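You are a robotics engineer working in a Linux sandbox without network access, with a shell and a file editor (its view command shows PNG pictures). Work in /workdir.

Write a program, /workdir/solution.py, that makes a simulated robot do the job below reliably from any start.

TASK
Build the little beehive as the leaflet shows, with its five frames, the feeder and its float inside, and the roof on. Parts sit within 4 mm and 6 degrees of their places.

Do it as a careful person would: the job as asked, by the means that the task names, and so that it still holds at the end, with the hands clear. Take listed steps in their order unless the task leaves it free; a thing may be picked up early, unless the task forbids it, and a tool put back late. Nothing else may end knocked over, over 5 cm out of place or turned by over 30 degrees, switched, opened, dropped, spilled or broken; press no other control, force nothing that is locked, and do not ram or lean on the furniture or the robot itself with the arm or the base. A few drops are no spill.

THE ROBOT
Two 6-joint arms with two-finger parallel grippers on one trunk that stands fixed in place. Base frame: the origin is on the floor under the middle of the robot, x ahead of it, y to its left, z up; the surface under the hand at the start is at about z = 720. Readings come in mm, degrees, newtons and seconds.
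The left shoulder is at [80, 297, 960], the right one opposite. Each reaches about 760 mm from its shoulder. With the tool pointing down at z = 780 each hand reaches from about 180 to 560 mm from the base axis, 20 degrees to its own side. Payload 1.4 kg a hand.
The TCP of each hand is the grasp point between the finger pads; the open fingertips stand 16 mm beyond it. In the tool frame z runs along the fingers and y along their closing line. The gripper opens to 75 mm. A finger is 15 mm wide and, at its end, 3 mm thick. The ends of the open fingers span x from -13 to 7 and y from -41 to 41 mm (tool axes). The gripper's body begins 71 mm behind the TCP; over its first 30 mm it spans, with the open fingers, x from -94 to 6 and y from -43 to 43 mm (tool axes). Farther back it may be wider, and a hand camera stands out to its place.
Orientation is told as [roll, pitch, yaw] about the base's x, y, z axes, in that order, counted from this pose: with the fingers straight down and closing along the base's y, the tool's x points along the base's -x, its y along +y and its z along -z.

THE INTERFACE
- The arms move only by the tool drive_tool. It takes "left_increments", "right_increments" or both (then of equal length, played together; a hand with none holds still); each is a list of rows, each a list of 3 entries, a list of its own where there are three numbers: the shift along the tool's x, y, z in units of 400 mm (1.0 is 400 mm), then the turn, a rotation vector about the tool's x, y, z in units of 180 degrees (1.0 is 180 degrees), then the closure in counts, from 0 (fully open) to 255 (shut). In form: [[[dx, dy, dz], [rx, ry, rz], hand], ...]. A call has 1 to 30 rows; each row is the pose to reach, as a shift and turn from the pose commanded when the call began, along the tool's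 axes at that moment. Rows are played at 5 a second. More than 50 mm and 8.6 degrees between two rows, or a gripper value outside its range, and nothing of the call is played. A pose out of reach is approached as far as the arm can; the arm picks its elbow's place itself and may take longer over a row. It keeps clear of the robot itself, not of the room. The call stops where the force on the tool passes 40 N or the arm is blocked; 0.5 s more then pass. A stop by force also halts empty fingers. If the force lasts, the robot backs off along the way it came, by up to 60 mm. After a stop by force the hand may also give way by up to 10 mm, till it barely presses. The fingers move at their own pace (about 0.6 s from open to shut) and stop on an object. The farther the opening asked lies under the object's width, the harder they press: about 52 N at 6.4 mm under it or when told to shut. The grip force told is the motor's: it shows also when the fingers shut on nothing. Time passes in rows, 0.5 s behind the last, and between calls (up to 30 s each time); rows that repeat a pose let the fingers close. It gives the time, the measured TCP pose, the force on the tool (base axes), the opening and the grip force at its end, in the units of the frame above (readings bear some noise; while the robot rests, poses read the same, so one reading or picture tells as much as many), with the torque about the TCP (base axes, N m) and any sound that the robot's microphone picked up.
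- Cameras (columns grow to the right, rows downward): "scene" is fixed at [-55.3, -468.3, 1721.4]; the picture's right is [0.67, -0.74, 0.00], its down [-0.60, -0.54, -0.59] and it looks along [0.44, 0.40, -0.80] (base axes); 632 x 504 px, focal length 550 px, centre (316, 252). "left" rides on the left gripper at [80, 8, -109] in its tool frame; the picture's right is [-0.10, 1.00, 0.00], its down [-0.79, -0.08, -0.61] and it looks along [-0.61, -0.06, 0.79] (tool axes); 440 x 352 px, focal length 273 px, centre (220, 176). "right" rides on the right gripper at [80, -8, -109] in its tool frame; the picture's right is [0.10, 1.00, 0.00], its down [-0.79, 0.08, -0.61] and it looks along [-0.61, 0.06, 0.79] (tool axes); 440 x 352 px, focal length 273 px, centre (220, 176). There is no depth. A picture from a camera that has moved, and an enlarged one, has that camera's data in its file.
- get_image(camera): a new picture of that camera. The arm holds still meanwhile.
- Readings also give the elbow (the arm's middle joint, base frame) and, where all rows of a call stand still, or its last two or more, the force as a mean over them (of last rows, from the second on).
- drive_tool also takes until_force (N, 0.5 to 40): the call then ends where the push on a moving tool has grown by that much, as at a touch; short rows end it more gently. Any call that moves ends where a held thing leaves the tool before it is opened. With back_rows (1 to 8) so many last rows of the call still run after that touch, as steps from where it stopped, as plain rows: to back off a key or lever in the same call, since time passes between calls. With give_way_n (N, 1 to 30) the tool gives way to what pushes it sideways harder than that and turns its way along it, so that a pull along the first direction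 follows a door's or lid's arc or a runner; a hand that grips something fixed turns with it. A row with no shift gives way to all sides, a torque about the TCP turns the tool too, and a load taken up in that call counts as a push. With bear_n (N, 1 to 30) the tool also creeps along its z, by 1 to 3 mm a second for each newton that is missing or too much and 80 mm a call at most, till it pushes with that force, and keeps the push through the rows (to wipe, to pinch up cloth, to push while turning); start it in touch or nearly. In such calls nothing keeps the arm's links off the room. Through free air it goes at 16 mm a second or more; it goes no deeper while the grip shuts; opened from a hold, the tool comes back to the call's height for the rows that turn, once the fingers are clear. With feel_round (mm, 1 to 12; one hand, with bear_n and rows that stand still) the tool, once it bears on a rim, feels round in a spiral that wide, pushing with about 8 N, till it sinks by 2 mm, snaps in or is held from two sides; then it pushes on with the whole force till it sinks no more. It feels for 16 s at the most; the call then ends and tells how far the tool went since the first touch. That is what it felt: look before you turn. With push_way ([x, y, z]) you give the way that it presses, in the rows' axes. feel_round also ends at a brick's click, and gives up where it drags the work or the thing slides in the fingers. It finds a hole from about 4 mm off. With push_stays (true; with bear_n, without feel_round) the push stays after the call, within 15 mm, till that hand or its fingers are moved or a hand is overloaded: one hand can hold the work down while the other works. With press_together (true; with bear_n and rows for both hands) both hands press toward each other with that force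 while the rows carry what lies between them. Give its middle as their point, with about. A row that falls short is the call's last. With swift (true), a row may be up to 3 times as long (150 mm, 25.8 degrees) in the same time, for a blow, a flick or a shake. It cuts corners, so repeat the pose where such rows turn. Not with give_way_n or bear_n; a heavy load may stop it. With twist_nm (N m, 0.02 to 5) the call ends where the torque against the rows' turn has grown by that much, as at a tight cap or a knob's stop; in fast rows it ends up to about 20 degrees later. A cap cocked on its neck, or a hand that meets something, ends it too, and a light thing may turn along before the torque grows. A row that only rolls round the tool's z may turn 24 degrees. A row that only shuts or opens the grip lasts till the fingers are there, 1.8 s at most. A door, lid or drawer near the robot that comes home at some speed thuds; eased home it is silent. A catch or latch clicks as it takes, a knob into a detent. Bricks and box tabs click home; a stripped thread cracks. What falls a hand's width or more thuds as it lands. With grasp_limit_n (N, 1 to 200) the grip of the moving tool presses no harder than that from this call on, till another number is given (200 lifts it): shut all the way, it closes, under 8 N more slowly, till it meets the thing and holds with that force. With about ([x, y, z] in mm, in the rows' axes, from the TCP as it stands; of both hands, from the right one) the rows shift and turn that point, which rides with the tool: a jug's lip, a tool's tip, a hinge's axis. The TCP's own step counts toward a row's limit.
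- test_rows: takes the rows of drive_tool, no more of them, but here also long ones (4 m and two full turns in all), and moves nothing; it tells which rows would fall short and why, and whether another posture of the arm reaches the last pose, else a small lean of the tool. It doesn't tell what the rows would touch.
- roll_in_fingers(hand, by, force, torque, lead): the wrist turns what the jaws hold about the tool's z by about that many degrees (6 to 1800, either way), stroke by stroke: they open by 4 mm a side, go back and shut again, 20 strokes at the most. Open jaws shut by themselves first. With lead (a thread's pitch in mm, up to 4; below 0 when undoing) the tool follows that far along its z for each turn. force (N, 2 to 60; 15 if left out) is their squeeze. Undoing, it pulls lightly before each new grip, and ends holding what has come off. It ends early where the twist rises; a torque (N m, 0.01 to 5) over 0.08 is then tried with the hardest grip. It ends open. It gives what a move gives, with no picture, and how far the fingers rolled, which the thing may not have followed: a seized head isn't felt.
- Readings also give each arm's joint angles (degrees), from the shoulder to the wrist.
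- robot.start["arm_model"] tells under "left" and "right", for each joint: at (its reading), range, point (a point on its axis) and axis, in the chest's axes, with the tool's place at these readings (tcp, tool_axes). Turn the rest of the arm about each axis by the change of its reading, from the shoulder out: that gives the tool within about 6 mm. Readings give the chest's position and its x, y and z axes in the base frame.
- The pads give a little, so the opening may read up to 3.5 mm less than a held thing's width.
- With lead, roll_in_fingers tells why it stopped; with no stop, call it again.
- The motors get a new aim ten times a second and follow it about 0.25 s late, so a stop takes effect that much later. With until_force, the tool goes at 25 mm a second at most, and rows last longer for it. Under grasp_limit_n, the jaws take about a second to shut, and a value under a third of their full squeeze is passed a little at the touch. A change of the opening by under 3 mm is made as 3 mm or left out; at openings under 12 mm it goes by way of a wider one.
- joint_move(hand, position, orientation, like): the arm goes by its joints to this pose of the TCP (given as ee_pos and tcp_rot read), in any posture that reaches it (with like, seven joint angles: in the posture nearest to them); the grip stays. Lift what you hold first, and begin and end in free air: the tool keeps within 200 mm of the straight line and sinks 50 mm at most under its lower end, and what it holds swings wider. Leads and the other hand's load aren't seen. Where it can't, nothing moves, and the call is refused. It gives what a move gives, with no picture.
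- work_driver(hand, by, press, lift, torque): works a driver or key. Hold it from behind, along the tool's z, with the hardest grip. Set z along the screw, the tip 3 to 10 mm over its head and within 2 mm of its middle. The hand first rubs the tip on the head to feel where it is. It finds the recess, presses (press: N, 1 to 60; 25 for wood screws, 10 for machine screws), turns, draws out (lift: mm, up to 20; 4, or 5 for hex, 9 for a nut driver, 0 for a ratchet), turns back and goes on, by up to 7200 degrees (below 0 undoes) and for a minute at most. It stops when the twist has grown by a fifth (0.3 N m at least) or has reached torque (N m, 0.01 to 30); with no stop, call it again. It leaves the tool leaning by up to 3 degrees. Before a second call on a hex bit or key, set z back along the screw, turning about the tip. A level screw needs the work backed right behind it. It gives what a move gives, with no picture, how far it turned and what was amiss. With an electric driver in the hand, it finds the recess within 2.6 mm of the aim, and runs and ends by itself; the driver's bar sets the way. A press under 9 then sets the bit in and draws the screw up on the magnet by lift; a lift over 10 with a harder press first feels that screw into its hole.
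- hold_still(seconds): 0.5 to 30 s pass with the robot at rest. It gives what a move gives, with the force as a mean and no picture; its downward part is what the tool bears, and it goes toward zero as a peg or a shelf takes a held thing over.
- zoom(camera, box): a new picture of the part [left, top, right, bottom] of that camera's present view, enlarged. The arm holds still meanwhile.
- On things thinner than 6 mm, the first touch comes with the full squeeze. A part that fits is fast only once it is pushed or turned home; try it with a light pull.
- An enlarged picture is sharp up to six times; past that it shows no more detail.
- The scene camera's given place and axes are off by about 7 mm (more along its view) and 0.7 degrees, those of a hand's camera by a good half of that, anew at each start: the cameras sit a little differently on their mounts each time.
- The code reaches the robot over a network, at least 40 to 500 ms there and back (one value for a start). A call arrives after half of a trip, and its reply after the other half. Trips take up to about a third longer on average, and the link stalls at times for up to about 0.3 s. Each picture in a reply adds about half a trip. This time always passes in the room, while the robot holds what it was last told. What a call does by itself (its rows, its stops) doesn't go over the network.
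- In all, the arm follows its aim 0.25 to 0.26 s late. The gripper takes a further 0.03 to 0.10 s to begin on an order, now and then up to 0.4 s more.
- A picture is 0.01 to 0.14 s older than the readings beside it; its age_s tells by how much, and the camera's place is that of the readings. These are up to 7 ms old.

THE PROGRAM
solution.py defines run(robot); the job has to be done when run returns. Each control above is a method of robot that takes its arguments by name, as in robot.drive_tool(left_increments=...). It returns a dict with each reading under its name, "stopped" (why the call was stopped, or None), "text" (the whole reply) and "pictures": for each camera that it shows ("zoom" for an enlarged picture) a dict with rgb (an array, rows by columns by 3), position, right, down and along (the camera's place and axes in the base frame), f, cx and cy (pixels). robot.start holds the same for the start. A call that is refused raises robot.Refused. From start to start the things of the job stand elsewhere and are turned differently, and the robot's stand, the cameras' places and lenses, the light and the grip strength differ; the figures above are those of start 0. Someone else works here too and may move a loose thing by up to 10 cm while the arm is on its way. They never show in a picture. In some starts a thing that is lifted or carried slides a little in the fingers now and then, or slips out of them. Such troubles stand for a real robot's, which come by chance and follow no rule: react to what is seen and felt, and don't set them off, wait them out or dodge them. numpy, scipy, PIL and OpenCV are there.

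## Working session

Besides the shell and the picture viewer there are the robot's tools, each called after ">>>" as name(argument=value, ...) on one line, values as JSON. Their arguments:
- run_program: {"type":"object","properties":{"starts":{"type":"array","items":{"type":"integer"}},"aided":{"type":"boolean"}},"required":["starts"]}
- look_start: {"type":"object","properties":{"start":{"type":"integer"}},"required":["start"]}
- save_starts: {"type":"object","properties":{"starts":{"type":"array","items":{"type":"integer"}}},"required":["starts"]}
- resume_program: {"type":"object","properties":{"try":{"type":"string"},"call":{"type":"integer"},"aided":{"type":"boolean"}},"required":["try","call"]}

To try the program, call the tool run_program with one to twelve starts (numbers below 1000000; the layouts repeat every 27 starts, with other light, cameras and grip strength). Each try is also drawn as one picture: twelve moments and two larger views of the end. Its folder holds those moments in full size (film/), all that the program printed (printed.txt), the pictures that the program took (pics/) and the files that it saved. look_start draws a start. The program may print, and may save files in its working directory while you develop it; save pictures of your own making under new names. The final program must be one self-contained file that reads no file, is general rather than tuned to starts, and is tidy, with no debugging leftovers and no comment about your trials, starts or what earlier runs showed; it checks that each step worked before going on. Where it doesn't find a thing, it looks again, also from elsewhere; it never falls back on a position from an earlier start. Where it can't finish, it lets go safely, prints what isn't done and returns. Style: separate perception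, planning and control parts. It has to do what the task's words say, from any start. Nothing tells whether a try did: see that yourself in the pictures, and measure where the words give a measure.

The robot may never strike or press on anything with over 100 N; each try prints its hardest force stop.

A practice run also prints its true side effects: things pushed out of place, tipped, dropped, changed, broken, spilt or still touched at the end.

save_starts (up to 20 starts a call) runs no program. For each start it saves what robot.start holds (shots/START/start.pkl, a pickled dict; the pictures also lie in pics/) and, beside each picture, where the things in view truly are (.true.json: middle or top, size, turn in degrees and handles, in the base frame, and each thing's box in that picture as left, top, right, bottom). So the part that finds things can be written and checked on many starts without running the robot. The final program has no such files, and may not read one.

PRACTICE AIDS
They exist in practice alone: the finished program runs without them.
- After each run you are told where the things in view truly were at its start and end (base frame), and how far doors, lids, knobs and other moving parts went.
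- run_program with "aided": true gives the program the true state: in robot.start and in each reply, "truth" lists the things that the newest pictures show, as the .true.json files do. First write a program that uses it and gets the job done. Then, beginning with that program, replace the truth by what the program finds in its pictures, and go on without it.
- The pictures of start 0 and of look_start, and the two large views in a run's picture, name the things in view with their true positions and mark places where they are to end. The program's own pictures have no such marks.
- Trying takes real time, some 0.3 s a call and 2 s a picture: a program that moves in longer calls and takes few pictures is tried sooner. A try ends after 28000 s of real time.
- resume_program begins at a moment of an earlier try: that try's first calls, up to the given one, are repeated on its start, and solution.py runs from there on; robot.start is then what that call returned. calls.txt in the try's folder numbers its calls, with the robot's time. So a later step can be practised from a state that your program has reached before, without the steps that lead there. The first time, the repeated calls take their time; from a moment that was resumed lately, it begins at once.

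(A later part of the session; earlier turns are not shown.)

```bash
cd /workdir; cat src/mc_build.py; cat dev/lab.py; cat dev/fake.py
```

```text
from mb_handle import *

# ======================================================================================
# Control 4: the job
# ======================================================================================


class Builder:
    def __init__(self, robot):
        self.belief = Belief(robot.start)
        self.eyes = Eyes(robot, self.belief)
        self.hands = {side: Hand(robot, self.belief, side) for side in SIDES}
        self.scout = Scout(self.belief, self.eyes, self.hands)
        self.handler = Handler(self.belief, self.eyes, self.scout)
        self.things, self.floor = self.belief.things, self.belief.things["floor"]
        self.placed = {}  # for each part in the hive: its place, the way round that it was set in
        self.origin = None  # the parent and local pose of the part last taken
        self.failed = []  # the transfers that came to nothing in this step

    # ---- setting a part in

    def target(self, step, pose):
        """Where a pose of the plan (hive axes) truly lies, given how the guides of this step sit in the hive."""
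        if not step.guides:
            return self.floor.pose @ pose
        plans = np.array([self.placed[name] for name in step.guides])
        actual = [inv(self.floor.pose) @ self.things[name].pose @ inv(plan) for name, plan in zip(step.guides, plans)]
        if len(actual) == 1:
            return self.floor.pose @ actual[0] @ pose
        lugs = np.array([[pose[0, 3], plan[1, 3], pose[2, 3]] for plan in plans])
        back, front = (moved(T, lug) - lug for T, lug in zip(actual, lugs))
        skew = np.arctan2(front[0] - back[0], lugs[0, 1] - lugs[1, 1]) / DEG
        return self.floor.pose @ shift(*(back + front) * (0.5, 0, 0.5)) @ pose @ turn("z", skew)

    def offset(self, step):
        """How far (mm, degrees) a part is from its place."""
        thing = self.things[step.name]
        if step.name not in self.placed or thing.lost or self.floor not in thing.line:
            return np.inf, np.inf
        place, middle = self.floor.pose @ self.placed[step.name], shift(*thing.shape.middle)
        if step.name == "cork":
            return gap(place @ middle, thing.pose @ middle)[0], np.arccos(min(thing.pose[2, 2], 1)) / DEG
        distance, angle = gap(place @ middle, thing.pose @ middle)
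        return distance, angle - 4 * (KIND[step.name] == "runner")  # a runner leans in its slot till the frames hang on it

    def plan(self, step):
        thing = self.things[step.name]
        spins = step.spins
        if self.floor in thing.line:
            spins = np.array([min(spins, key=lambda spin: gap(self.floor.pose @ step.entry @ spin, thing.pose)[1])])
        plan = plan_transfer(self.belief, thing, step.grips, self.floor.pose @ step.entry @ spins, step.stroke, self.failed)
        return plan, plan and spins[plan.target]

    def take(self, thing, plan, stage=None):
        """Has the other hand make way, and takes a thing as planned."""
        way = plan.way[::max(1, len(plan.way) // 8)] + plan.way[-1:]
        keep_off = [part for tool in way for part in arm_shapes(plan.side, tool, 40) + [(thing.shape, tool @ inv(plan.held))]]
        self.handler.clear_for(plan.side, keep_off, stage)
        self.origin = thing.parent, thing.local
        self.failed.append(plan)
        self.handler.take(self.hands[plan.side], thing, plan)
        if stage is not None and self.handler.watcher is None:
            self.handler.clear_for(plan.side, keep_off, stage)

    def right_block(self, hand):
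        """Pushes the top of the leaning block toward the wall with the shut fingertips, so that it drops home."""
        tips = inv(self.floor.pose) @ hand.pose @ shift(0, 0, 16)

        def at(y, z):
            return self.floor.pose @ shift(-tips[0, 3], y - tips[1, 3], z - tips[2, 3]) @ tips @ shift(0, 0, -16)

        hand.grip(0)
        hand.move((at(-115, 62), hand.SLOW))
        hand.learn(0.7)
        hand.move((at(-115, 60), hand.SLOW), (at(-113, 42), hand.SLOW), (at(-99, 42), hand.CREEP), (at(-108, 44), hand.CREEP),
                  (at(-112, 85), hand.SLOW), jolt=0.1)

    def check_place(self, hand, step, released):
        """Looks whether a part has come to rest in its seat, or where it was let go (hive axes)."""
        thing, play = self.things[step.name], spread(*PLAY[KIND[step.name]])
        parent = self.things[step.guides[0]] if len(step.guides) == 1 and step.name != "roof" else self.floor
        seat = self.target(step, self.placed[step.name])
        seat = seat @ step_within(twist_of(inv(seat) @ self.floor.pose @ released), play)
        self.eyes.loosen(self.floor, 0.1)
        self.handler.refind(hand, thing, [(parent, inv(parent.pose) @ seat, play), (self.floor, released, spread(2, 3))])
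        log("placed", tw(inv(self.floor.pose @ self.placed[step.name]) @ thing.pose))

    def install(self, step):
        thing = self.things[step.name]
        plan, spin = self.plan(step)
        if plan is None:
            raise NoWay(f"no way to bring the {step.name} to its place")
        for name in self.placed:
            self.belief.loosen(self.things[name], 0.4 * spread(*PLAY[KIND[name]]))
        log("plan", step.name, plan.side, plan.grip)
        hand = self.hands[plan.side]
        berth = Berth(self.floor, lambda: self.target(step, step.entry) @ spin, step.stroke, step.rims, step.entry is step.place)
        moments = [lifted(berth.entry(), rim) for rim, _ in step.rims[:1]] + [berth.entry()]
        self.take(thing, plan, Stage(self.belief, plan.side, thing, plan.held, moments, step.grips.width))
        self.handler.set_down(hand, berth)
        self.handler.let_go(hand, self.floor, 5 if KIND[step.name] in ("runner", "entrance block") else 10)
        self.placed[step.name], released = step.place @ spin, thing.local
        if step.name != "entrance block":
            return self.check_place(hand, step, released)
        for _ in range(3):
            self.right_block(hand)
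            self.check_place(hand, step, released)
            if not 4 < self.offset(step)[1] < 35:
                return

    # ---- making room

    def set_aside(self, step, path):
        thing, grips = self.things[step.name], ROUGH_GRIPS[step.name]
        spots = spots_aside(self.belief, step, path)[:300]
        plan = plan_transfer(self.belief, thing, grips, spots, HOVER, self.failed)
        if plan is None:
            raise NoWay(f"no way to set the {step.name} aside")
        log("aside", step.name, plan.side, plan.grip, spots[plan.target][:2, 3])
        self.take(thing, plan)
        self.handler.set_on_bench(self.hands[plan.side], spots[plan.target], grips.opening - grips.width)
        self.failed.pop()

    def slide(self, path):
        """Slides the hive along a path, with a new grip wherever the arm's reach ends."""
        while len(path) > 1:
            plan = plan_slide(self.belief, path)
            if plan is None:
                raise NoWay("no way to slide the hive")
            side, handle, grips, grasp, reach = plan
            hand = self.hands[side]
            self.handler.clear_for(side, ())
            self.handler.grasp(hand, handle, inv(handle.pose) @ self.floor.pose @ grasp, grips)
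            grasp = inv(self.floor.pose) @ hand.pose
            hand.move(*((T @ grasp, (8, 2.5)) for T in path[1:reach]), jolt=0.1)
            self.handler.stand(self.floor, hand.pose @ inv(grasp), 0.6)
            for name in self.placed:
                self.belief.loosen(self.things[name], spread(*PLAY[KIND[name]]))
            hand.grip(grips.opening)
            hand.rise(HOVER)
            self.handler.sight(hand, self.floor)
            log("slid", handle.name, tw(inv(path[reach - 1]) @ self.floor.pose))
            path = path[reach - 1:]

    def is_easy(self, step):
        plan = self.plan(step)[0]
        return plan is not None and self.belief.arms[plan.side].slack(np.array(plan.way[-2:])).min() > 6

    def prepare(self, steps):
        """Moves the hive and small parts as needed for the first of these steps and those after it."""
        if steps[0].name in (STEPS[0].name, "crown board") or not self.is_easy(steps[0]):
            path, aside = Sites(self.belief).choose(steps)
            log("site", len(path), np.r_[path[-1][:2, 3], yaw_of(path[-1])], [a.name for a in aside])
            for step in steps:
                if self.things[step.name] in aside:
                    self.set_aside(step, path)
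            self.slide(path)
            if steps[0].name in ROUGH_GRIPS and not self.is_easy(steps[0]):
                self.set_aside(steps[0], self.floor.pose[None])

    # ---- when something goes wrong

    def put_back(self, hand):
        """Returns the load to where it was taken from."""
        thing, (parent, local) = hand.load, self.origin
        if parent is None:
            return self.handler.set_on_bench(hand, local, 14)
        if parent.name not in RACKS:
            raise Trouble(f"no place to put the {thing.name} down")
        slot, depth = shift(0, local[1, 3], RACK_SEAT) @ turn("z", 180 * (local[0, 0] < 0)), parent.shape.bounds[1, 2] - RACK_SEAT
        self.handler.set_down(hand, Berth(parent, lambda: parent.pose @ slot, depth + 16, [(depth, 1)]))
        self.handler.let_go(hand, parent, 10)

    def find_dropped(self, hand):
        thing, hand.load = hand.load, None
        self.belief.attach(thing, None)
        hand.rise(20)
        parent, local = self.origin
        guesses = [(parent, local @ tilt, spread(3, 3)) for tilt in (np.eye(4), shift(0, 0, 6) @ turn("y", 6), shift(0, 0, 6) @ turn("y", -6))]
        if thing.name in STEP and np.linalg.norm((thing.pose - self.floor.pose)[:2, 3]) < 130:
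            step = STEP[thing.name]
            place = step.place @ min(step.spins, key=lambda spin: gap(self.floor.pose @ step.place @ spin, thing.pose)[1])
            self.placed[step.name] = place
            guesses = [(self.floor, shift(0, 0, height) @ place, spread(3, 3)) for height in [0] + [rim for rim, _ in step.rims]] + guesses
        self.belief.put(thing, *guesses[0])
        self.handler.refind(hand, thing, guesses)
        log("NOTE refound", thing.name, thing.parent and thing.parent.name, tw(thing.local))

    def recover(self, trouble):
        """Leaves both hands empty and clear, and every part found."""
        for hand in self.hands.values():
            if hand.load is not None and not isinstance(trouble, Dropped):
                try:
                    self.put_back(hand)
                except Dropped:
                    self.find_dropped(hand)
            elif hand.load is not None:
                self.find_dropped(hand)
            elif hand.pose[2, 3] < TABLE + POST_TOP + 20:
                if hand.closure == 255 and hand.opening > 2:
                    hand.grip(hand.opening + 10)
                hand.rise(HOVER)
                hand.learn(1.0)

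    # ---- the steps in their order

    def do(self, step):
        """Sets a part in, again and again if need be, till it is seen to sit in its place."""
        self.failed = []
        for attempt in range(7):
            distance, angle = self.offset(step)
            if distance < (step.within if attempt < 3 else 3.8) and angle < 4.8:
                return
            try:
                if self.floor not in self.things[step.name].line:
                    self.prepare([later for later in STEPS[STEPS.index(step):] if self.floor not in self.things[later.name].line])
                self.install(step)
                self.failed.clear()
            except Trouble as trouble:
                print(trouble)
                if isinstance(trouble, (Moved, Dropped)):
                    del self.failed[-1:]
                self.recover(trouble)
        distance, angle = self.offset(step)
        if distance > 6 or angle > 9:
            raise Trouble(f"the {step.name} isn't in its place")
        print(f"the {step.name} stays {distance:.1f} mm and {angle:.1f} degrees from its place")
"harness for experiments: logs calls, saves overlays, checkpoints, records belief operations for offline replay"
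from dbg import *
import builtins,time,os,traceback,io
def log(*a):
    with open('log.txt' if LIVE[0] else '/dev/stdout','a') as o: print(ROBOT[0].n,*[' '.join('%.1f'%v for v in x) if isinstance(x,np.ndarray) else x for x in a],file=o)
builtins.log=log;builtins.tw=tw
from mc_build import *
import mc_build,mb_handle
mc_build.print=mb_handle.print=lambda *a:(log('PRINT',*a),LIVE[0] and builtins.print(ROBOT[0].n,*a))
READS=('joints allow','_mean force','stops so far','joints al','_ee_pos','_tcp_rot','_force:','_ft_torque','_grip_width','_joint','_elbow','time:','chest','truth')
class Logged:
    def __init__(s,robot): s.r=robot;s.n=0;s.start=robot.start;s.Refused=robot.Refused;s.truth=[];s.pics=0
    def __getattr__(s,k):
        f=getattr(s.r,k)
        def g(**a):
            s.n+=1;s.last=r=f(**a)
            if k=='drive_tool':
                s.truth=[];side='left' if 'left_increments' in a else 'right';extra=[l for l in r['text'].split('\n') if not any(w in l[:26] for w in READS) and l!=r['stopped']]
                with open('looks.txt','a') as o: print(s.n,'drive',side,len(a[side+'_increments']),r[side+'_ee_pos'],r[side+'_force'],r[side+'_grip_width'],r['stopped'] or '',extra,file=o)
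                if r['stopped'] or extra: log('!!',(r['stopped'] or '')[:110],extra)
            else: s.truth+=r.get('truth') or []
            return r
        return g
ROBOT=[None];DEPTH=[0];LIVE=[True]
class Names(pickle.Pickler):
    def persistent_id(s,o):
        if isinstance(o,Node): return ('node',o.name)
        if isinstance(o,ArmModel): return ('arm',o.name)
        if isinstance(o,Picture): return ('pic',o.camera.name,cv2.imencode('.png',np.ascontiguousarray(o.rgb),[cv2.IMWRITE_PNG_COMPRESSION,1])[1].tobytes(),o.focal,tuple(o.centre),tuple(o.table_colour))
TRUE={'floor':'hive floor','end wall':'hive end wall','back wall':'hive back wall','front wall':'hive front wall','runner':'notched runner','frame':'comb frame','feeder':'syrup feeder','float':'feeder float','cork':'feed hole cork','roof':'hive roof'}
def true_error(belief,thing,truth):
    "estimated minus true place of the thing's middle in the hive, in the thing's axes"
    F=[u for u in truth if u['name']=='hive floor'];c=[np.array(u['centre']) for u in truth if u['name']==TRUE.get(KIND[thing.name],thing.name)]
    if not F or not c: return None
    fl=belief.things['floor'];T=on_table(*F[0]['centre'][:2],F[0]['yaw'])@shift(0,19.1,0);L=inv(fl.pose)@thing.pose
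    e=min((moved(L,thing.shape.middle)-moved(inv(T),p) for p in c),key=np.linalg.norm)
    return e@L[:3,:3] if np.linalg.norm(e)<25 else None
LASTF=[]
def true_place(B,s,truth):
    "true offset of a part from its place, in the hive's axes"
    F=[u for u in truth if u['name']=='hive floor'];c=[u for u in truth if u['name']==TRUE.get(KIND[s.name],s.name)]
    F=F or LASTF;LASTF[:]=F[:1]
    if not F or not c: return None
    T=on_table(*F[0]['centre'][:2],F[0]['yaw'])@shift(0,19.1,0);m=moved(s.place,(0,0,14) if s.name=='crown board' else SHAPES[KIND[s.name]].middle)
    u=min(c,key=lambda u:np.linalg.norm(moved(inv(T),u['centre'])-m))
    return np.r_[moved(inv(T),u['centre'])-m,(u['yaw']-F[0]['yaw']+45)%90-45,u['tilt']]
def pictures_seen(eyes,sight):
    n=ROBOT[0].n;os.makedirs('ov',exist_ok=True)
    f=sight
    for k,P in enumerate(f.pictures):
        m=n-len(f.pictures)+1+k
        cv2.imwrite(f'ov/{m:04d}.jpg',overlay(f,P,1.5 if P.size[0]<500 else 1.0444)[...,::-1],[cv2.IMWRITE_JPEG_QUALITY,90])
        with open('looks.txt','a') as o: print(m,P.camera.name,round(P.focal),' '.join(f'{t.name}:{q/c:.2f}/{c:.0f}' for t,q,c in zip(f.things,f.found[k],f.count[k]) if c>5),file=o)
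def recorded(cls,name):
    f=getattr(cls,name)
    def g(self,*a,**k):
        top=LIVE[0] and ROBOT[0] and not DEPTH[0]
        if top:
            with open('ops.bin','ab') as o: Names(o).dump((ROBOT[0].n,cls.__name__,name,a,k,ROBOT[0].truth if name in('explain','choose') else None))
        DEPTH[0]+=1
        try: r=f(self,*a,**k)
        finally: DEPTH[0]-=1
        if top and name=='explain' and OVERLAYS[0]: pictures_seen(self,r)
        if top and name=='choose' and OVERLAYS[0]: s=self.belief.snapshot();pictures_seen(self,Fit(self.belief,a[0]));self.belief.restore(s)
        return r
    setattr(cls,name,g)
OVERLAYS=[True]
for n in 'put lose loosen attach observe arm_moved reverse'.split(): recorded(Belief,n)
for n in 'explain find loosen settle_front choose measure_platform'.split(): recorded(Eyes,n)
def start_no(): return int(os.getcwd().split('start')[-1].split('_')[0])
def wire(B,r):
    for o in (B.eyes,*B.hands.values()): o.robot=r
def save(B,name):
    r=ROBOT[0];wire(B,None);pickle.dump((r.n,B),open(f'cp{r.n}.pkl','wb'));wire(B,r);log('==',name,'t=%.0f'%(time.time()-T0[0]))
def folder(run):
    "run: 23 or '23.4' (run.start)"
    a=str(run).split('.');return sorted(glob.glob('/workdir/runs/%03d_start%s'%(int(a[0]),a[1] if a[1:] else '*')))[0]
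def checkpoint(run,call):
    n,B=pickle.load(open(folder(run)+'/cp%d.pkl'%call,'rb'))
    for t in B.belief.things.values(): t.shape=PLATFORM if t.name=='platform' else SHAPES[KIND.get(t.name,t.name)]
    return B
def load(robot,path):
    B=checkpoint(*path);r=ROBOT[0]=Logged(robot);r.n=path[1];wire(B,r);T0[0]=time.time()
    return B
T0=[time.time()]
def begin(robot,resume=None):
    if resume: return load(robot,resume)
    B=Builder(Logged(robot));ROBOT[0]=B.eyes.robot;save(B,'start');B.scout.survey()
    L=true_layout(start_no())
    log('survey',' '.join('%s %.0f/%.0f;'%(n,gap(L[n],B.belief.things[n].pose)[0],(yaw_of(inv(L[n])@B.belief.things[n].pose)+(90 if n!='floor' else 180))%(180 if n!='floor' else 360)-(90 if n!='floor' else 180)) for n in L))
    return B
def main(robot,resume=None,until=None):
    B=begin(robot,resume)
    for s in STEPS[:-1]+[STEPS[-3],STEPS[-1]]:
        if resume and s.name in B.placed and s.name!='crown board': continue
        save(B,s.name)
        if s.name==until: break
        try: B.do(s)
        except Exception as e:
            log(traceback.format_exc());print(ROBOT[0].n,'FAILED',s.name,repr(e));save(B,'failed')
            for c in ('scene','left','right'): B.eyes.explain([B.eyes.take(c)])
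            return
        log('TRUE',s.name,true_place(B,s,ROBOT[0].truth))
    for side in SIDES: B.scout.park(side)
    print('done')
    return B
"fake.py 'seeds': whole job on a kinematic robot with perfect sight; seeds <14 are real layouts, others mixed at random"
from lab import *
import m5_search,m9_hand
LAY={0:(475,370,(484,187,179),(434,-365,111),(557,755,158),(309,352,83),(348,-11,87),(317,80)),
1:(525,220,(493,47,-81),(501,-523,0),(494,624,47),(337,242,118),(354,-188,128),(379,-272)),
2:(475,370,(422,183,97),(467,-373,83),(513,765,152),(291,600,76),(291,-266,68),(279,21)),
3:(425,320,(405,141,170),(469,-437,159),(574,742,25),(230,274,112),(276,-260,18),(224,-64)),
4:(425,320,(440,144,-95),(507,-397,149),(474,719,162),(240,375,27),(282,-68,34),(243,-163)),
5:(375,170,(312,15,-86),(446,-585,10),(442,559,63),(193,360,149),(247,-288,90),(489,-77)),
7:(475,170,(466,-29,178),(459,-542,93),(500,566,128),(296,374,107),(285,4,83),(375,-320)),
8:(375,220,(419,46,-100),(261,-518,100),(373,632,35),(186,230,114),(215,-296,151),(189,-32)),
10:(525,220,(539,45,-83),(533,-466,173),(456,598,8),(321,324,87),(335,-220,65),(343,103)),
11:(475,270,(470,98,-95),(393,-457,67),(458,654,38),(276,157,50),(378,-124,101),(311,-133)),
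12:(425,320,(377,170,-18),(428,-424,152),(415,719,64),(255,539,88),(319,-147,-1),(294,-18)),
13:(375,320,(372,140,-88),(400,-424,116),(331,718,96),(205,145,99),(262,-97,132),(232,-186))}
def lay_out(b,seed):
    rng=np.random.default_rng(seed);K=list(LAY)
    X,Y=LAY[seed][:2] if seed in LAY else (rng.choice([375,375,425,475,525]),rng.choice([170,220,270,320,370]))
    put=lambda n,*p:b.put(b.things[n],None,on_table(*p),spread(.1,.1))
    put('runner rack',X,Y);put('wall rack',X,Y+83.1);put('frame rack',X+30,Y-342.3)
    for j,n in enumerate(LOOSE):
        for _ in range(999):
            if seed in LAY: put(n,*LAY[seed][2+j]);break
            L=LAY[rng.choice(K)];p=L[2+j];b.things[n].lost=True;O=bystanders(b,None);s=(6,6) if n=='floor' else (10,40)
            put(n,p[0]-L[0]+X+rng.normal()*s[0],p[1]-L[1]+Y+rng.normal()*s[1],p[2]+rng.normal()*3+180*rng.integers(2) if n=='floor' else rng.uniform(0,180))
            P=moved(b.things[n].pose,SKIN[b.things[n].shape])[:,:2]
            if min(ground_distance(P,o).min() for o in O)>(3 if n=='floor' else 20) and b.things[n].middle[0]>max(182,X-206) and P[:,0].min()>X-245: break
    return X,Y
class FakeFit:
    pictures=[None]
    def denies(s,t): return False
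    def shows(s,t): return True
    def seen(s,t): return .9,99
class Fake:
    class Refused(Exception): pass
    def __init__(s,start): s.start=start;s.n=0;s.cmd={k:tool_reading(start,k) for k in SIDES};s.open={k:75. for k in SIDES};s.truth=[];s.hits={}
    def drive_tool(s,**a):
        s.n+=1;side='left' if 'left_increments' in a else 'right';rows=a[side+'_increments'];c0=last=s.cmd[side];b=s.B.belief;arm=b.arms[side];h=s.B.hands[side];old=arm.reading
        assert 1<=len(rows)<=30
        for r in rows:
            T=c0@step(np.r_[np.array(r[0])*400,np.array(r[1])*np.pi]);d,an=gap(last,T);assert d<50 and an<8.6,(d,an);last=T
            if d>1:
                arm.reading=T;arm.refresh();sp=h.space();sl=slack(joint_angles(side,T))
                if sl<-.5: s.hit('limit',sl)
                if clearance(moved(T,sp.bare_hand),TRUNK,5)<0: s.hit('body',clearance(moved(T,sp.bare_hand),TRUNK,5))
                if not(h.closure==255 and h.load is None):
                    v=sp.room(arm.pose,1) if h.load is None else min(clearance(sp.points(arm.pose),sp.fixed[1:],1)+(0 if d>15 else 30),clearance(sp.points(arm.pose),sp.other_arm,1))
                    if v<-2.5: s.hit('hit',v)
        s.cmd[side]=arm.reading=last;arm.refresh();want=75*(1-rows[-1][2]/255)
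        if h.load is not None and want<1: want=s.open[side]
        elif want<1:
            K=b.known();w=s.open[side]/2;sh=[(t.shape,t.pose) for t in K];P=[[moved(arm.pose,(x,g*w,z)) for x in(-5,0,5) for z in(2,8,12,15)] for g in(-1,1)]
            want=max(0,2*w-sum(min(cast(sh,p,-g*arm.pose[None,:3,1])[0][0] for p in Q) for g,Q in zip((-1,1),P))-.8)
            if want>2 and s.plan_w: want=s.plan_w-.8
        arm.reading=old;arm.refresh();s.open[side]=want
        R=(last@inv(DOWN))[:3,:3];rpy=np.array([np.arctan2(R[2,1],R[2,2]),-np.arcsin(R[2,0]),np.arctan2(R[1,0],R[0,0])])/DEG
        return {side+'_ee_pos':last[:3,3],side+'_tcp_rot':rpy,side+'_grip_width':want,'stopped':None}
    def hit(s,k,v):
        key=(k,s.step,*[f.name for f in traceback.extract_stack() if 'src' in f.filename][-5:-2]);s.hits[key]=min(s.hits.get(key,0),round(float(v)))
def choose(s,p,t,g): s.belief.put(t,*g[0]);return .9,99
Eyes.take=lambda *a,**k:None;Eyes.explain=lambda *a,**k:FakeFit();Eyes.choose=choose
_grasp=Handler.grasp
def grasp(s,hand,thing,tool,grips): hand.robot.plan_w=grips.width;_grasp(s,hand,thing,tool,grips);hand.robot.plan_w=0
Handler.grasp=grasp
def setup(seed):
    LIVE[0]=False;st=list(LAY)[seed%len(LAY)] if seed not in LAY else seed
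    r=ROBOT[0]=Fake(pickle.load(open(f'/workdir/shots/{st}/start.pkl','rb')));B=r.B=Builder(r);r.plan_w=0;r.step=''
    fs=sorted(glob.glob('/workdir/runs/02[34]_start%d/cp*.pkl'%st),key=lambda f:int(f.split('cp')[-1][:-4]));old=pickle.load(open(fs[1],'rb'))[1].belief
    for k in SIDES:
        a=B.belief.arms[k];a.errors=old.arms[k].errors;a.base.local=old.arms[k].base.local;r.cmd[k]=a.reading=B.hands[k].command=a.command_for(PARKED[k]);a.refresh()
    return B,r,lay_out(B.belief,seed)
def job(seed,verbose=False):
    B,r,XY=setup(seed);out=[];t0=time.time();b=B.belief
    def lg(*a):
        if verbose and a[0] not in('reach','align','pushed','down','in hand','placed'): log(*a)
        if a[0] in('PRINT','aside') or a[0]=='site' and a[1]>1: out.append('%s[%s]'%(r.step[:7],' '.join(str(x.round().astype(int)) if isinstance(x,np.ndarray) else str(x) for x in a[a[0]=='PRINT':] if x is not None and not isinstance(x,list))))
    builtins.log=lg;mc_build.print=mb_handle.print=lambda *a:lg('PRINT',*a);ok='ok'
    for s in STEPS:
        r.step=s.name
        try: B.do(s)
        except Trouble as e: ok='FAIL %s %s'%(s.name,np.r_[b.things[s.name].pose[:2,3],yaw_of(b.things[s.name].pose)].round());break
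    out=[o for k,o in enumerate(out) if o not in out[:k]]
    print(seed,ok,'%d,%d'%XY,'%.0fs'%(time.time()-t0),r.n,*(out if ok!='ok' or verbose or r.hits or 'all' in sys.argv else [o for o in out if 'site' not in o and 'aside ' not in o]),r.hits or '',flush=True)
    return B
if __name__=='__main__':
    for seed in eval(sys.argv[1]): job(seed,'v' in sys.argv)
```

```bash
cd /workdir; cat src/m6_plan.py src/m7_steps.py
```

```text
from m5_search import *

# ======================================================================================
# Planning 1: ways and viewpoints that are within reach and clear of everything
# ======================================================================================


def surface_points(shape, spacing):
    points = []
    for low, high in zip(shape.low, shape.high):
        grid = np.array(list(itertools.product(*(np.linspace(a, b, int(np.ceil((b - a) / spacing)) + 1) for a, b in zip(low, high)))))
        points.append(grid[((grid == low) | (grid == high)).any(1)])
    return np.concatenate(points)


FINGER_POINTS = {sign: surface_points(shape, 12) for sign, shape in FINGERS.items()}
PALM_POINTS = surface_points(PALM, 18)
LINK_POINTS = {k: surface_points(LINKS[k], 30) for k in (2, 3)}
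SKIN = {shape: surface_points(shape, 9) for shape in SHAPES.values()}


def hand_points(opening):
    return np.concatenate([PALM_POINTS] + [FINGER_POINTS[sign] + [0, sign * opening / 2, 0] for sign in (-1, 1)])


def clearance(points, shapes, most=40.0):
    """Least distance of the points from the shapes, up to most."""
    low, high = points.min(0), points.max(0)
    for shape, T in shapes:
        corners = moved(T, shape.corners)
        reach = max(most, 0)
        if (corners.min(0) < high + reach).all() and (corners.max(0) > low - reach).all():
            local = (points - T[:3, 3]) @ T[:3, :3]
            near = local[((local > shape.bounds[0] - reach) & (local < shape.bounds[1] + reach)).all(1)]
            if len(near):
                most = min(most, shape.distance(near).min())
    return most


def joint_way(side, start, goal):
    """Tool poses on the straight way in joint space, without the start."""
    a, b = joint_angles(side, start), joint_angles(side, goal)
    count = int(np.ceil(max(np.abs(b - a).max() / 4, gap(start, goal)[0] / 25, 1)))
    return [tool_at(side, a + (b - a) * k / count) for k in range(1, count)] + [goal]


def highest(arm, tool, height):
    """The tool raised straight up to this height, as far as the arm reaches."""
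    rises = np.arange(10, height - tool[2, 3] + 10, 10)
    return lifted(tool, max(itertools.takewhile(lambda rise: arm.slack(lifted(tool, rise)) > 2, rises), default=0))


def tucked(side, pan, roll=0.0):
    """The hand high and near the shoulder."""
    return tool_at(side, [pan, -5, 80, 75, 0, roll])


PARKED = {"left": tucked("left", 70), "right": tucked("right", -70)}
TABLE_TOP = (Shape([((-500, 1500), (-1500, 1500), (0, TABLE), "table")], []), np.eye(4))
UNSEEN = Shape([((-500, 1500), (-1500, 1500), (0, TABLE + 150), "table"), ((520, 1500), (-1500, 1500), (0, TABLE + 320), "table")], [])


def surroundings(belief):
    """The fixed things that the belief doesn't hold; the leaflet can't stand where a small part lies."""
    rack = belief.things["runner rack"]
    if rack.lost:
        return TRUNK[1:] + [(UNSEEN, np.eye(4))]
    small = [thing for thing in belief.known() if thing.name in SMALL and thing.parent is None]
    behind = max([0] + [thing.corners[:, 0].max() + 10 - rack.pose[0, 3] - BACKDROP.low[0, 0] for thing in small])
    return TRUNK[1:] + [(BACKDROP, rack.pose @ shift(behind))]


class Space:
    """What one arm, with its opening and a load in a grasp, has to keep clear of."""

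    def __init__(self, belief, side, opening, load=None, grasp=None, ignore=()):
        self.side, self.arm = side, belief.arms[side]
        carried = [] if load is None else belief.family(load)
        self.fixed = [TABLE_TOP] + surroundings(belief)
        self.fixed += [(thing.shape, thing.pose) for thing in belief.known() if thing not in carried and thing not in ignore]
        self.other_arm = [part for arm in belief.arms.values() if arm is not self.arm for part in arm.shapes()]
        self.bare_hand = hand_points(opening)
        self.hand = np.concatenate([self.bare_hand] + [moved(inv(load.pose @ grasp) @ thing.pose, SKIN[thing.shape]) for thing in carried])

    def points(self, tool):
        links = link_poses(shift(*SHOULDER[self.side]), joint_angles(self.side, tool))
        return np.concatenate([moved(tool, self.hand)] + [moved(links[k], local) for k, local in LINK_POINTS.items()])

    def room(self, tool, most=40.0):
        points = self.points(tool)
        room = min(clearance(points, self.fixed, most), clearance(points, self.other_arm, most + 20) - 20)
        if clearance(points[:len(self.hand)], TRUNK) < 40:  # the robot guards its trunk by where it reads its hand to be
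            room = min(room, clearance(moved(self.arm.command_for(tool), self.bare_hand), TRUNK, most + 4) - 4)
        return room

    def alone(self):
        """The same space, once the other arm has made way."""
        self.other_arm = []
        return self

    def _is_clear(self, way):
        """Whether the way keeps a margin, which may be small only straight above its two ends."""
        along = np.r_[0, np.cumsum([np.linalg.norm((b - a)[:2, 3]) + 2 * gap(a, b)[1] for a, b in zip(way, way[1:])])]
        needed = np.minimum(self.room(way[0], 5) + 0.15 * along, self.room(way[-1], 5) + 0.15 * (along[-1] - along))
        order = np.argsort(np.abs(along - along[-1] / 2))
        return all(self.room(way[k], 17) > min(needed[k] - 1.5, 16) for k in order)

    def route(self, start, goal):
        """Tool poses from the start to the goal, or None."""
        for height, tucks in ((0, 0), (900, 0), (940, 0), (990, 0), (990, 1), (990, 2), (990, 3), (0, 1), (0, 3)):
            up, down = highest(self.arm, start, height), highest(self.arm, goal, height)
            stops = [up] + [tucked(self.side, *joint_angles(self.side, T)[[0, 5]]) for bit, T in ((1, up), (2, down)) if tucks & bit] + [down]
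            way = [start] + between(start, up, 20, 5)
            way += [T for a, b in zip(stops, stops[1:]) for T in joint_way(self.side, a, b)] + between(down, goal, 20, 5)
            if self._is_clear(way):
                return way[1:]
        return None


def viewpoints(belief, side, target, distance, elevation, bearing=None):
    """Tool poses from which the hand camera sees the target past the fingers, the best suited first."""
    arm = belief.arms[side]
    toward = target - SHOULDER[side]
    yaw, lean, tilt, far = (g.ravel() for g in np.meshgrid(np.arctan2(toward[1], toward[0]) / DEG + np.arange(-105, 106, 15),
                                                           np.arange(-40, 61, 10), np.arange(-45, 46, 15), distance * np.array([0.85, 1, 1.2])))
    tools = turn("z", yaw) @ turn("x", tilt) @ turn("y", -lean) @ DOWN
    rays = (tools @ arm.mount)[:, :3, :3] @ (np.array([0, -0.3, 1]) / np.hypot(0.3, 1))
    cameras = target - rays * far[:, None]
    tools[:, :3, 3] = cameras - (tools @ arm.mount)[:, :3, 3]
    room = arm.slack(tools)
    cost = np.abs(np.arcsin(-rays[:, 2]) / DEG - elevation) + 40 * np.abs(np.log(far / distance)) + 0.05 * np.abs(tilt) - 0.3 * np.minimum(room, 20)
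    if bearing is not None:
        cost += 0.5 * np.abs((np.arctan2(rays[:, 1], rays[:, 0]) / DEG - bearing + 180) % 360 - 180)
    in_sight = cast(TRUNK, target, -rays)[1] < 0
    return [tools[k] for k in np.argsort(cost) if room[k] > 6 and in_sight[k] and tools[k, 2, 3] > TABLE + 190]


def arm_shapes(side, tool, opening):
    """What an arm takes up at this tool pose."""
    links = link_poses(shift(*SHOULDER[side]), joint_angles(side, tool))
    return hand_shapes(tool, opening) + [(shape, links[k]) for k, shape in LINKS.items()]


class Stage:
    """A part in a hand at the poses where it matters most, as the other hand's camera would see it."""

    IN_FINGERS = spread((3, 0.3, 3), (0.3, 4, 0.3))

    def __init__(self, belief, side, thing, grasp, poses, opening):
        still = [(other.shape, other.pose) for other in belief.known() if thing not in other.line] + TRUNK
        self.shape, self.grasp, self.poses = thing.shape, grasp, poses
        self.scenes = [still + [(thing.shape, pose)] + arm_shapes(side, pose @ grasp, opening) for pose in poses]
        self.middle = np.mean([moved(pose, thing.shape.middle) for pose in poses], axis=0)

    def vagueness(self, eye):
        """How unsure (mm) the part's corners stay when it is seen from this point."""
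        every = max(1, len(self.shape.points) // 150)
        points, along = self.shape.points[::every], self.shape.along[::every]
        corners = np.concatenate([adjoint(shift(*-corner) @ self.grasp)[:3] for corner in self.shape.corners])
        total = 0.0
        for pose, shapes in zip(self.poses, self.scenes):
            rays = moved(pose, points) - eye
            across = np.cross(rays @ pose[:3, :3], along) / np.linalg.norm(rays, axis=1)[:, None]
            rows = np.c_[across, np.cross(points, across)][cast(shapes, eye, rays)[0] > 0.996] @ adjoint(self.grasp)
            cov = np.linalg.inv(np.diag(self.IN_FINGERS ** -2.0) + 0.3 * every * rows.T @ rows)
            total += np.sqrt(((corners @ cov) * corners).sum(1).max())
        return total / len(self.poses)
from m6_plan import *

# ======================================================================================
# Planning 2: the leaflet's steps, and which hand takes a part how
# ======================================================================================


class Grips:
    """Ways to hold a thing, as tool poses in its axes, each with a cost in degrees of slack.

    With a skew the open hand comes in rolled and turned by that much, and the thing yields as the fingers shut.
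    """

    def __init__(self, width, opening, spots, offsets=(0,), yaws=(0, 180), leans=(-20, -10, 0, 8, 16, 24, 32, 40), rolls=(0,), turns=(0,)):
        self.width, self.opening, self.shut = width, opening, width - 1.4
        ways = list(itertools.product(spots, offsets, yaws, leans, itertools.product(rolls, turns)))
        tips = DOWN @ shift(0, 0, -16)
        self.held = np.array([spot @ shift(offset) @ turn("z", yaw) @ turn("y", -lean) @ tips for spot, offset, yaw, lean, _ in ways])
        self.open = np.array([spot @ shift(offset) @ turn("z", yaw + skew[1]) @ turn("x", skew[0]) @ turn("y", -lean) @ tips
                              for spot, offset, yaw, lean, skew in ways])
        self.costs = np.array([0.06 * abs(offset) + 0.05 * abs(lean) + 0.4 * abs(skew[0]) + 0.2 * abs(skew[1]) for _, offset, _, lean, skew in ways])


class Step:
    """A part, its place in the hive's axes, and its way in.

    The part comes down from stroke above its entry, where it is let go. Rims are the heights above the entry
    at which it meets a narrow opening, each with how exactly it must stand there; guides are the parts that make up
    that opening. A part that ends farther from its place than within is set in again.
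    """

    def __init__(self, name, grips, place, stroke, rims, guides=(), entry=None, spins=(0, 180), within=3.3):
        self.name, self.grips, self.place, self.stroke, self.rims, self.guides = name, grips, place, stroke, rims, guides
        self.entry, self.spins, self.within = place if entry is None else entry, turn("z", spins), within

    def fitting(self):
        """For each spin and grip: whether the hand has room in the hive as built so far."""
        built = [(SHAPES["floor"], np.eye(4))] + [(SHAPES[KIND[step.name]], step.place) for step in STEPS[:STEPS.index(self)]]
        hand = hand_points(self.grips.shut)
        return np.array([[clearance(moved(self.entry @ spin @ tool, hand), built, 2) > -0.8 for tool in self.grips.held] for spin in self.spins])


def leaflet():
    across, back = turn("z", 90), turn("z", 180)
    end_wall = Grips(10, 28, [shift(0, 0, 95)], (0, -20, 20))
    long_wall = Grips(10, 28, [shift(0, 0, 96)], (0, -25, 25, -50, 50))
    steps = [Step(f"end wall {k + 1}", end_wall, shift(x, 0, FLOOR_TOP) @ across, 125, [(WALL_HEIGHT, 1)])
             for k, x in enumerate((END_WALL_X, -END_WALL_X))]
    steps += [Step("back wall", long_wall, shift(0, LONG_WALL_Y, FLOOR_TOP), 125, [(WALL_HEIGHT, 1)], spins=[0], within=2.0),
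              Step("front wall", long_wall, shift(0, -LONG_WALL_Y, FLOOR_TOP) @ back, 125, [(WALL_HEIGHT, 1)], spins=[0], within=2.0)]
    # There is no room for a finger between block and wall, so the block goes in leaning and rights itself.
    steps += [Step("entrance block", Grips(12, 32, [shift(0, 0, 21)], (0, -15, 15), leans=range(-32, 33, 8)), shift(0, -88.4, FLOOR_TOP),
                   25, [(6, 0.6)], entry=shift(0, -87.2, 26.8) @ turn("x", 26))]
    runner = Grips(3.8, 20, [shift(0, 0, 24)], (0, -30, 30), leans=(-16, -8, 0, 8, 16, 24, 32))
    for k, (wall, y) in enumerate((("back wall", LONG_WALL_Y - SLOT_Y), ("front wall", SLOT_Y - LONG_WALL_Y))):
        steps += [Step(f"runner {k + 1}", runner, shift(0, y, FLOOR_TOP + SLOT_BOTTOM), 47, [(LEDGE_TOP - SLOT_BOTTOM, 1)], [wall])]
    runners, hung = ("runner 1", "runner 2"), FLOOR_TOP + SLOT_BOTTOM + NOTCH_BOTTOM - LUG_BOTTOM
    hanging = [(FLOOR_TOP + LEDGE_TOP - hung, 2), (10, 1)]
    frame = Grips(14, 26, [shift(0, 0, 83)], (0, -15, 15))
    steps += [Step(f"frame {k + 1}", frame, shift(30 * k - 75, 0, hung) @ across, 114, hanging, runners) for k in range(5)]
    steps += [Step("feeder", Grips(22, 34, [shift(0, 0, 80)], (0, -15, 15)), shift(75, 0, hung) @ across, 114, hanging, runners),
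              Step("float", Grips(12, 32, [shift(0, 0, 6.5)], (0, -20, 20), leans=range(-32, 33, 8)), shift(75, 0, hung + 4) @ across,
                   28, [], ["feeder"], entry=shift(75, 0, hung + 90) @ across)]
    battens = [shift(x, 0, 16) @ across for x in (-50, 50)]
    steps += [Step("crown board", Grips(13.6, 34, battens, (0, -20, 20, -40, 40)), shift(0, 0, POST_TOP - 5), 20, [(5, 1)], within=2.2),
              Step("cork", Grips(34, 50, [shift(0, 0, 15.5)], yaws=range(0, 360, 30), leans=range(-24, 33, 8)), shift(0, 0, POST_TOP - 4.2),
                   40, [(10, 1)], ["crown board"], spins=range(0, 360, 90)),
              Step("roof", Grips(18, 38, [shift(0, 0, 54)]), shift(0, 0, 112.5), 52, [(23, 1.5)], ["crown board"])]
    return steps


STEPS = leaflet()
STEP = {step.name: step for step in STEPS}
HOVER, LEAST_SLACK = 40.0, 2.0
SWAY = 45.0  # the hand needs room this far along a leaning part's axis, at the same height, to push the part upright

# Grips that need only bring a part to a better spot on the bench.
ROUGH_GRIPS = {
    "entrance block": Grips(12, 32, [shift(0, 0, 16)], (0, -28, 28), leans=range(-30, 31, 15), rolls=(0, -12, 12, -24, 24)),
    "float": Grips(12, 28, [shift(0, 0, 6.5)], (0, -20, 20, -38, 38), leans=range(-30, 31, 15), rolls=(0, -10, 10, -18, 18)),
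    "cork": Grips(34, 48, [shift(0, 0, 14)], yaws=range(0, 360, 15), leans=range(-32, 41, 8)),
    "crown board": Grips(13.6, 50, [shift(x, 0, z) @ turn("z", 90) for x in (-50, 50) for z in (17, 21.5)], (0, -45, 45), leans=(0, 30),
                         rolls=(0, -10, 10), turns=(0, -20, 20, -35, 35)),
    "roof": Grips(18, 52, [shift(0, 0, 57)], leans=(0, 20, 35), rolls=(0, -10, 10), turns=(0, -20, 20, -35, 35)),
}


def slack_over(arm, tools, rise):
    """The slack that an arm has both at these tool poses and so far above them."""
    return np.minimum(arm.slack(tools), arm.slack(lifted(tools, rise)))


def slack_at(arm, entries, grasps, stroke):
    """The slack that an arm has both at a part's entry and at the start of its stroke."""
    return np.minimum(arm.slack(entries @ grasps), arm.slack(entries @ shift(0, 0, stroke) @ grasps))


def ease(slack):
    """How easy a move is; slack beyond a dozen degrees adds little."""
    return np.minimum(slack, 12 + 0.2 * (slack - 12))


def grasps_at_hand(belief, thing, grips, gone=()):
    """For each hand that reaches the thing as it lies: which of the grips it can take, their slack and their cost."""
    for side, arm in belief.arms.items():
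        tools = thing.pose @ grips.open
        slack = slack_over(arm, tools, HOVER)
        cramped = thing.parent is not None and arm.slack(lifted(tools, thing.shape.bounds[1, 2] + 15)) < LEAST_SLACK
        space = Space(belief, side, grips.opening, ignore=gone).alone()
        free = [k for k in np.nonzero(slack > LEAST_SLACK)[0] if space.room(tools[k], 3) > 1.2]
        if free:
            yield side, np.array(free), slack[free], (grips.costs + 2.0 * cramped)[free]


class Transfer:
    """A hand, its grip of a part, which target it goes to, and the tool's way there."""

    def __init__(self, side, grips, grip, target, way):
        self.side, self.grips, self.grip, self.target, self.way = side, grips, grip, target, way
        self.open, self.held = grips.open[grip], grips.held[grip]


def plan_transfer(belief, thing, grips, targets, stroke, failed=()):
    """The easiest way to bring a thing down onto one of these poses (base frame), unlike the failed ones; or None."""
    options = []
    for side, free, slack, costs in grasps_at_hand(belief, thing, grips):
        for plan in failed:
            costs = costs + [6.0 * (plan.side == side and gap(plan.open, grips.open[grip])[1] < 13) for grip in free]
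        both = np.minimum(slack, slack_at(belief.arms[side], targets[:, None], grips.held[free], stroke))
        merit = np.where(both > LEAST_SLACK, ease(both) - costs - 0.05 * np.arange(len(targets))[:, None], -np.inf)
        options += [(merit[target, k], side, grip, target) for k, grip in enumerate(free)
                    for target in np.argsort(-merit[:, k])[:4] if merit[target, k] > -np.inf]
    for _, side, grip, target in sorted(options, key=lambda option: -option[0])[:150]:
        start, goal = thing.pose @ grips.open[grip], targets[target] @ grips.held[grip]
        hover = targets[target] @ shift(0, 0, stroke) @ grips.held[grip]
        empty = Space(belief, side, grips.shut, ignore=belief.family(thing)).alone()
        if empty.room(goal, 3) > -1.3 and empty.room(shift(*SWAY * targets[target, :2, 2]) @ goal, 3) > -1.3:
            way = Space(belief, side, grips.width, thing, grips.held[grip]).alone().route(lifted(start, HOVER), hover)
            if way is not None:
                return Transfer(side, grips, grip, target, [start, lifted(start, HOVER)] + way + [goal])
    return None
```

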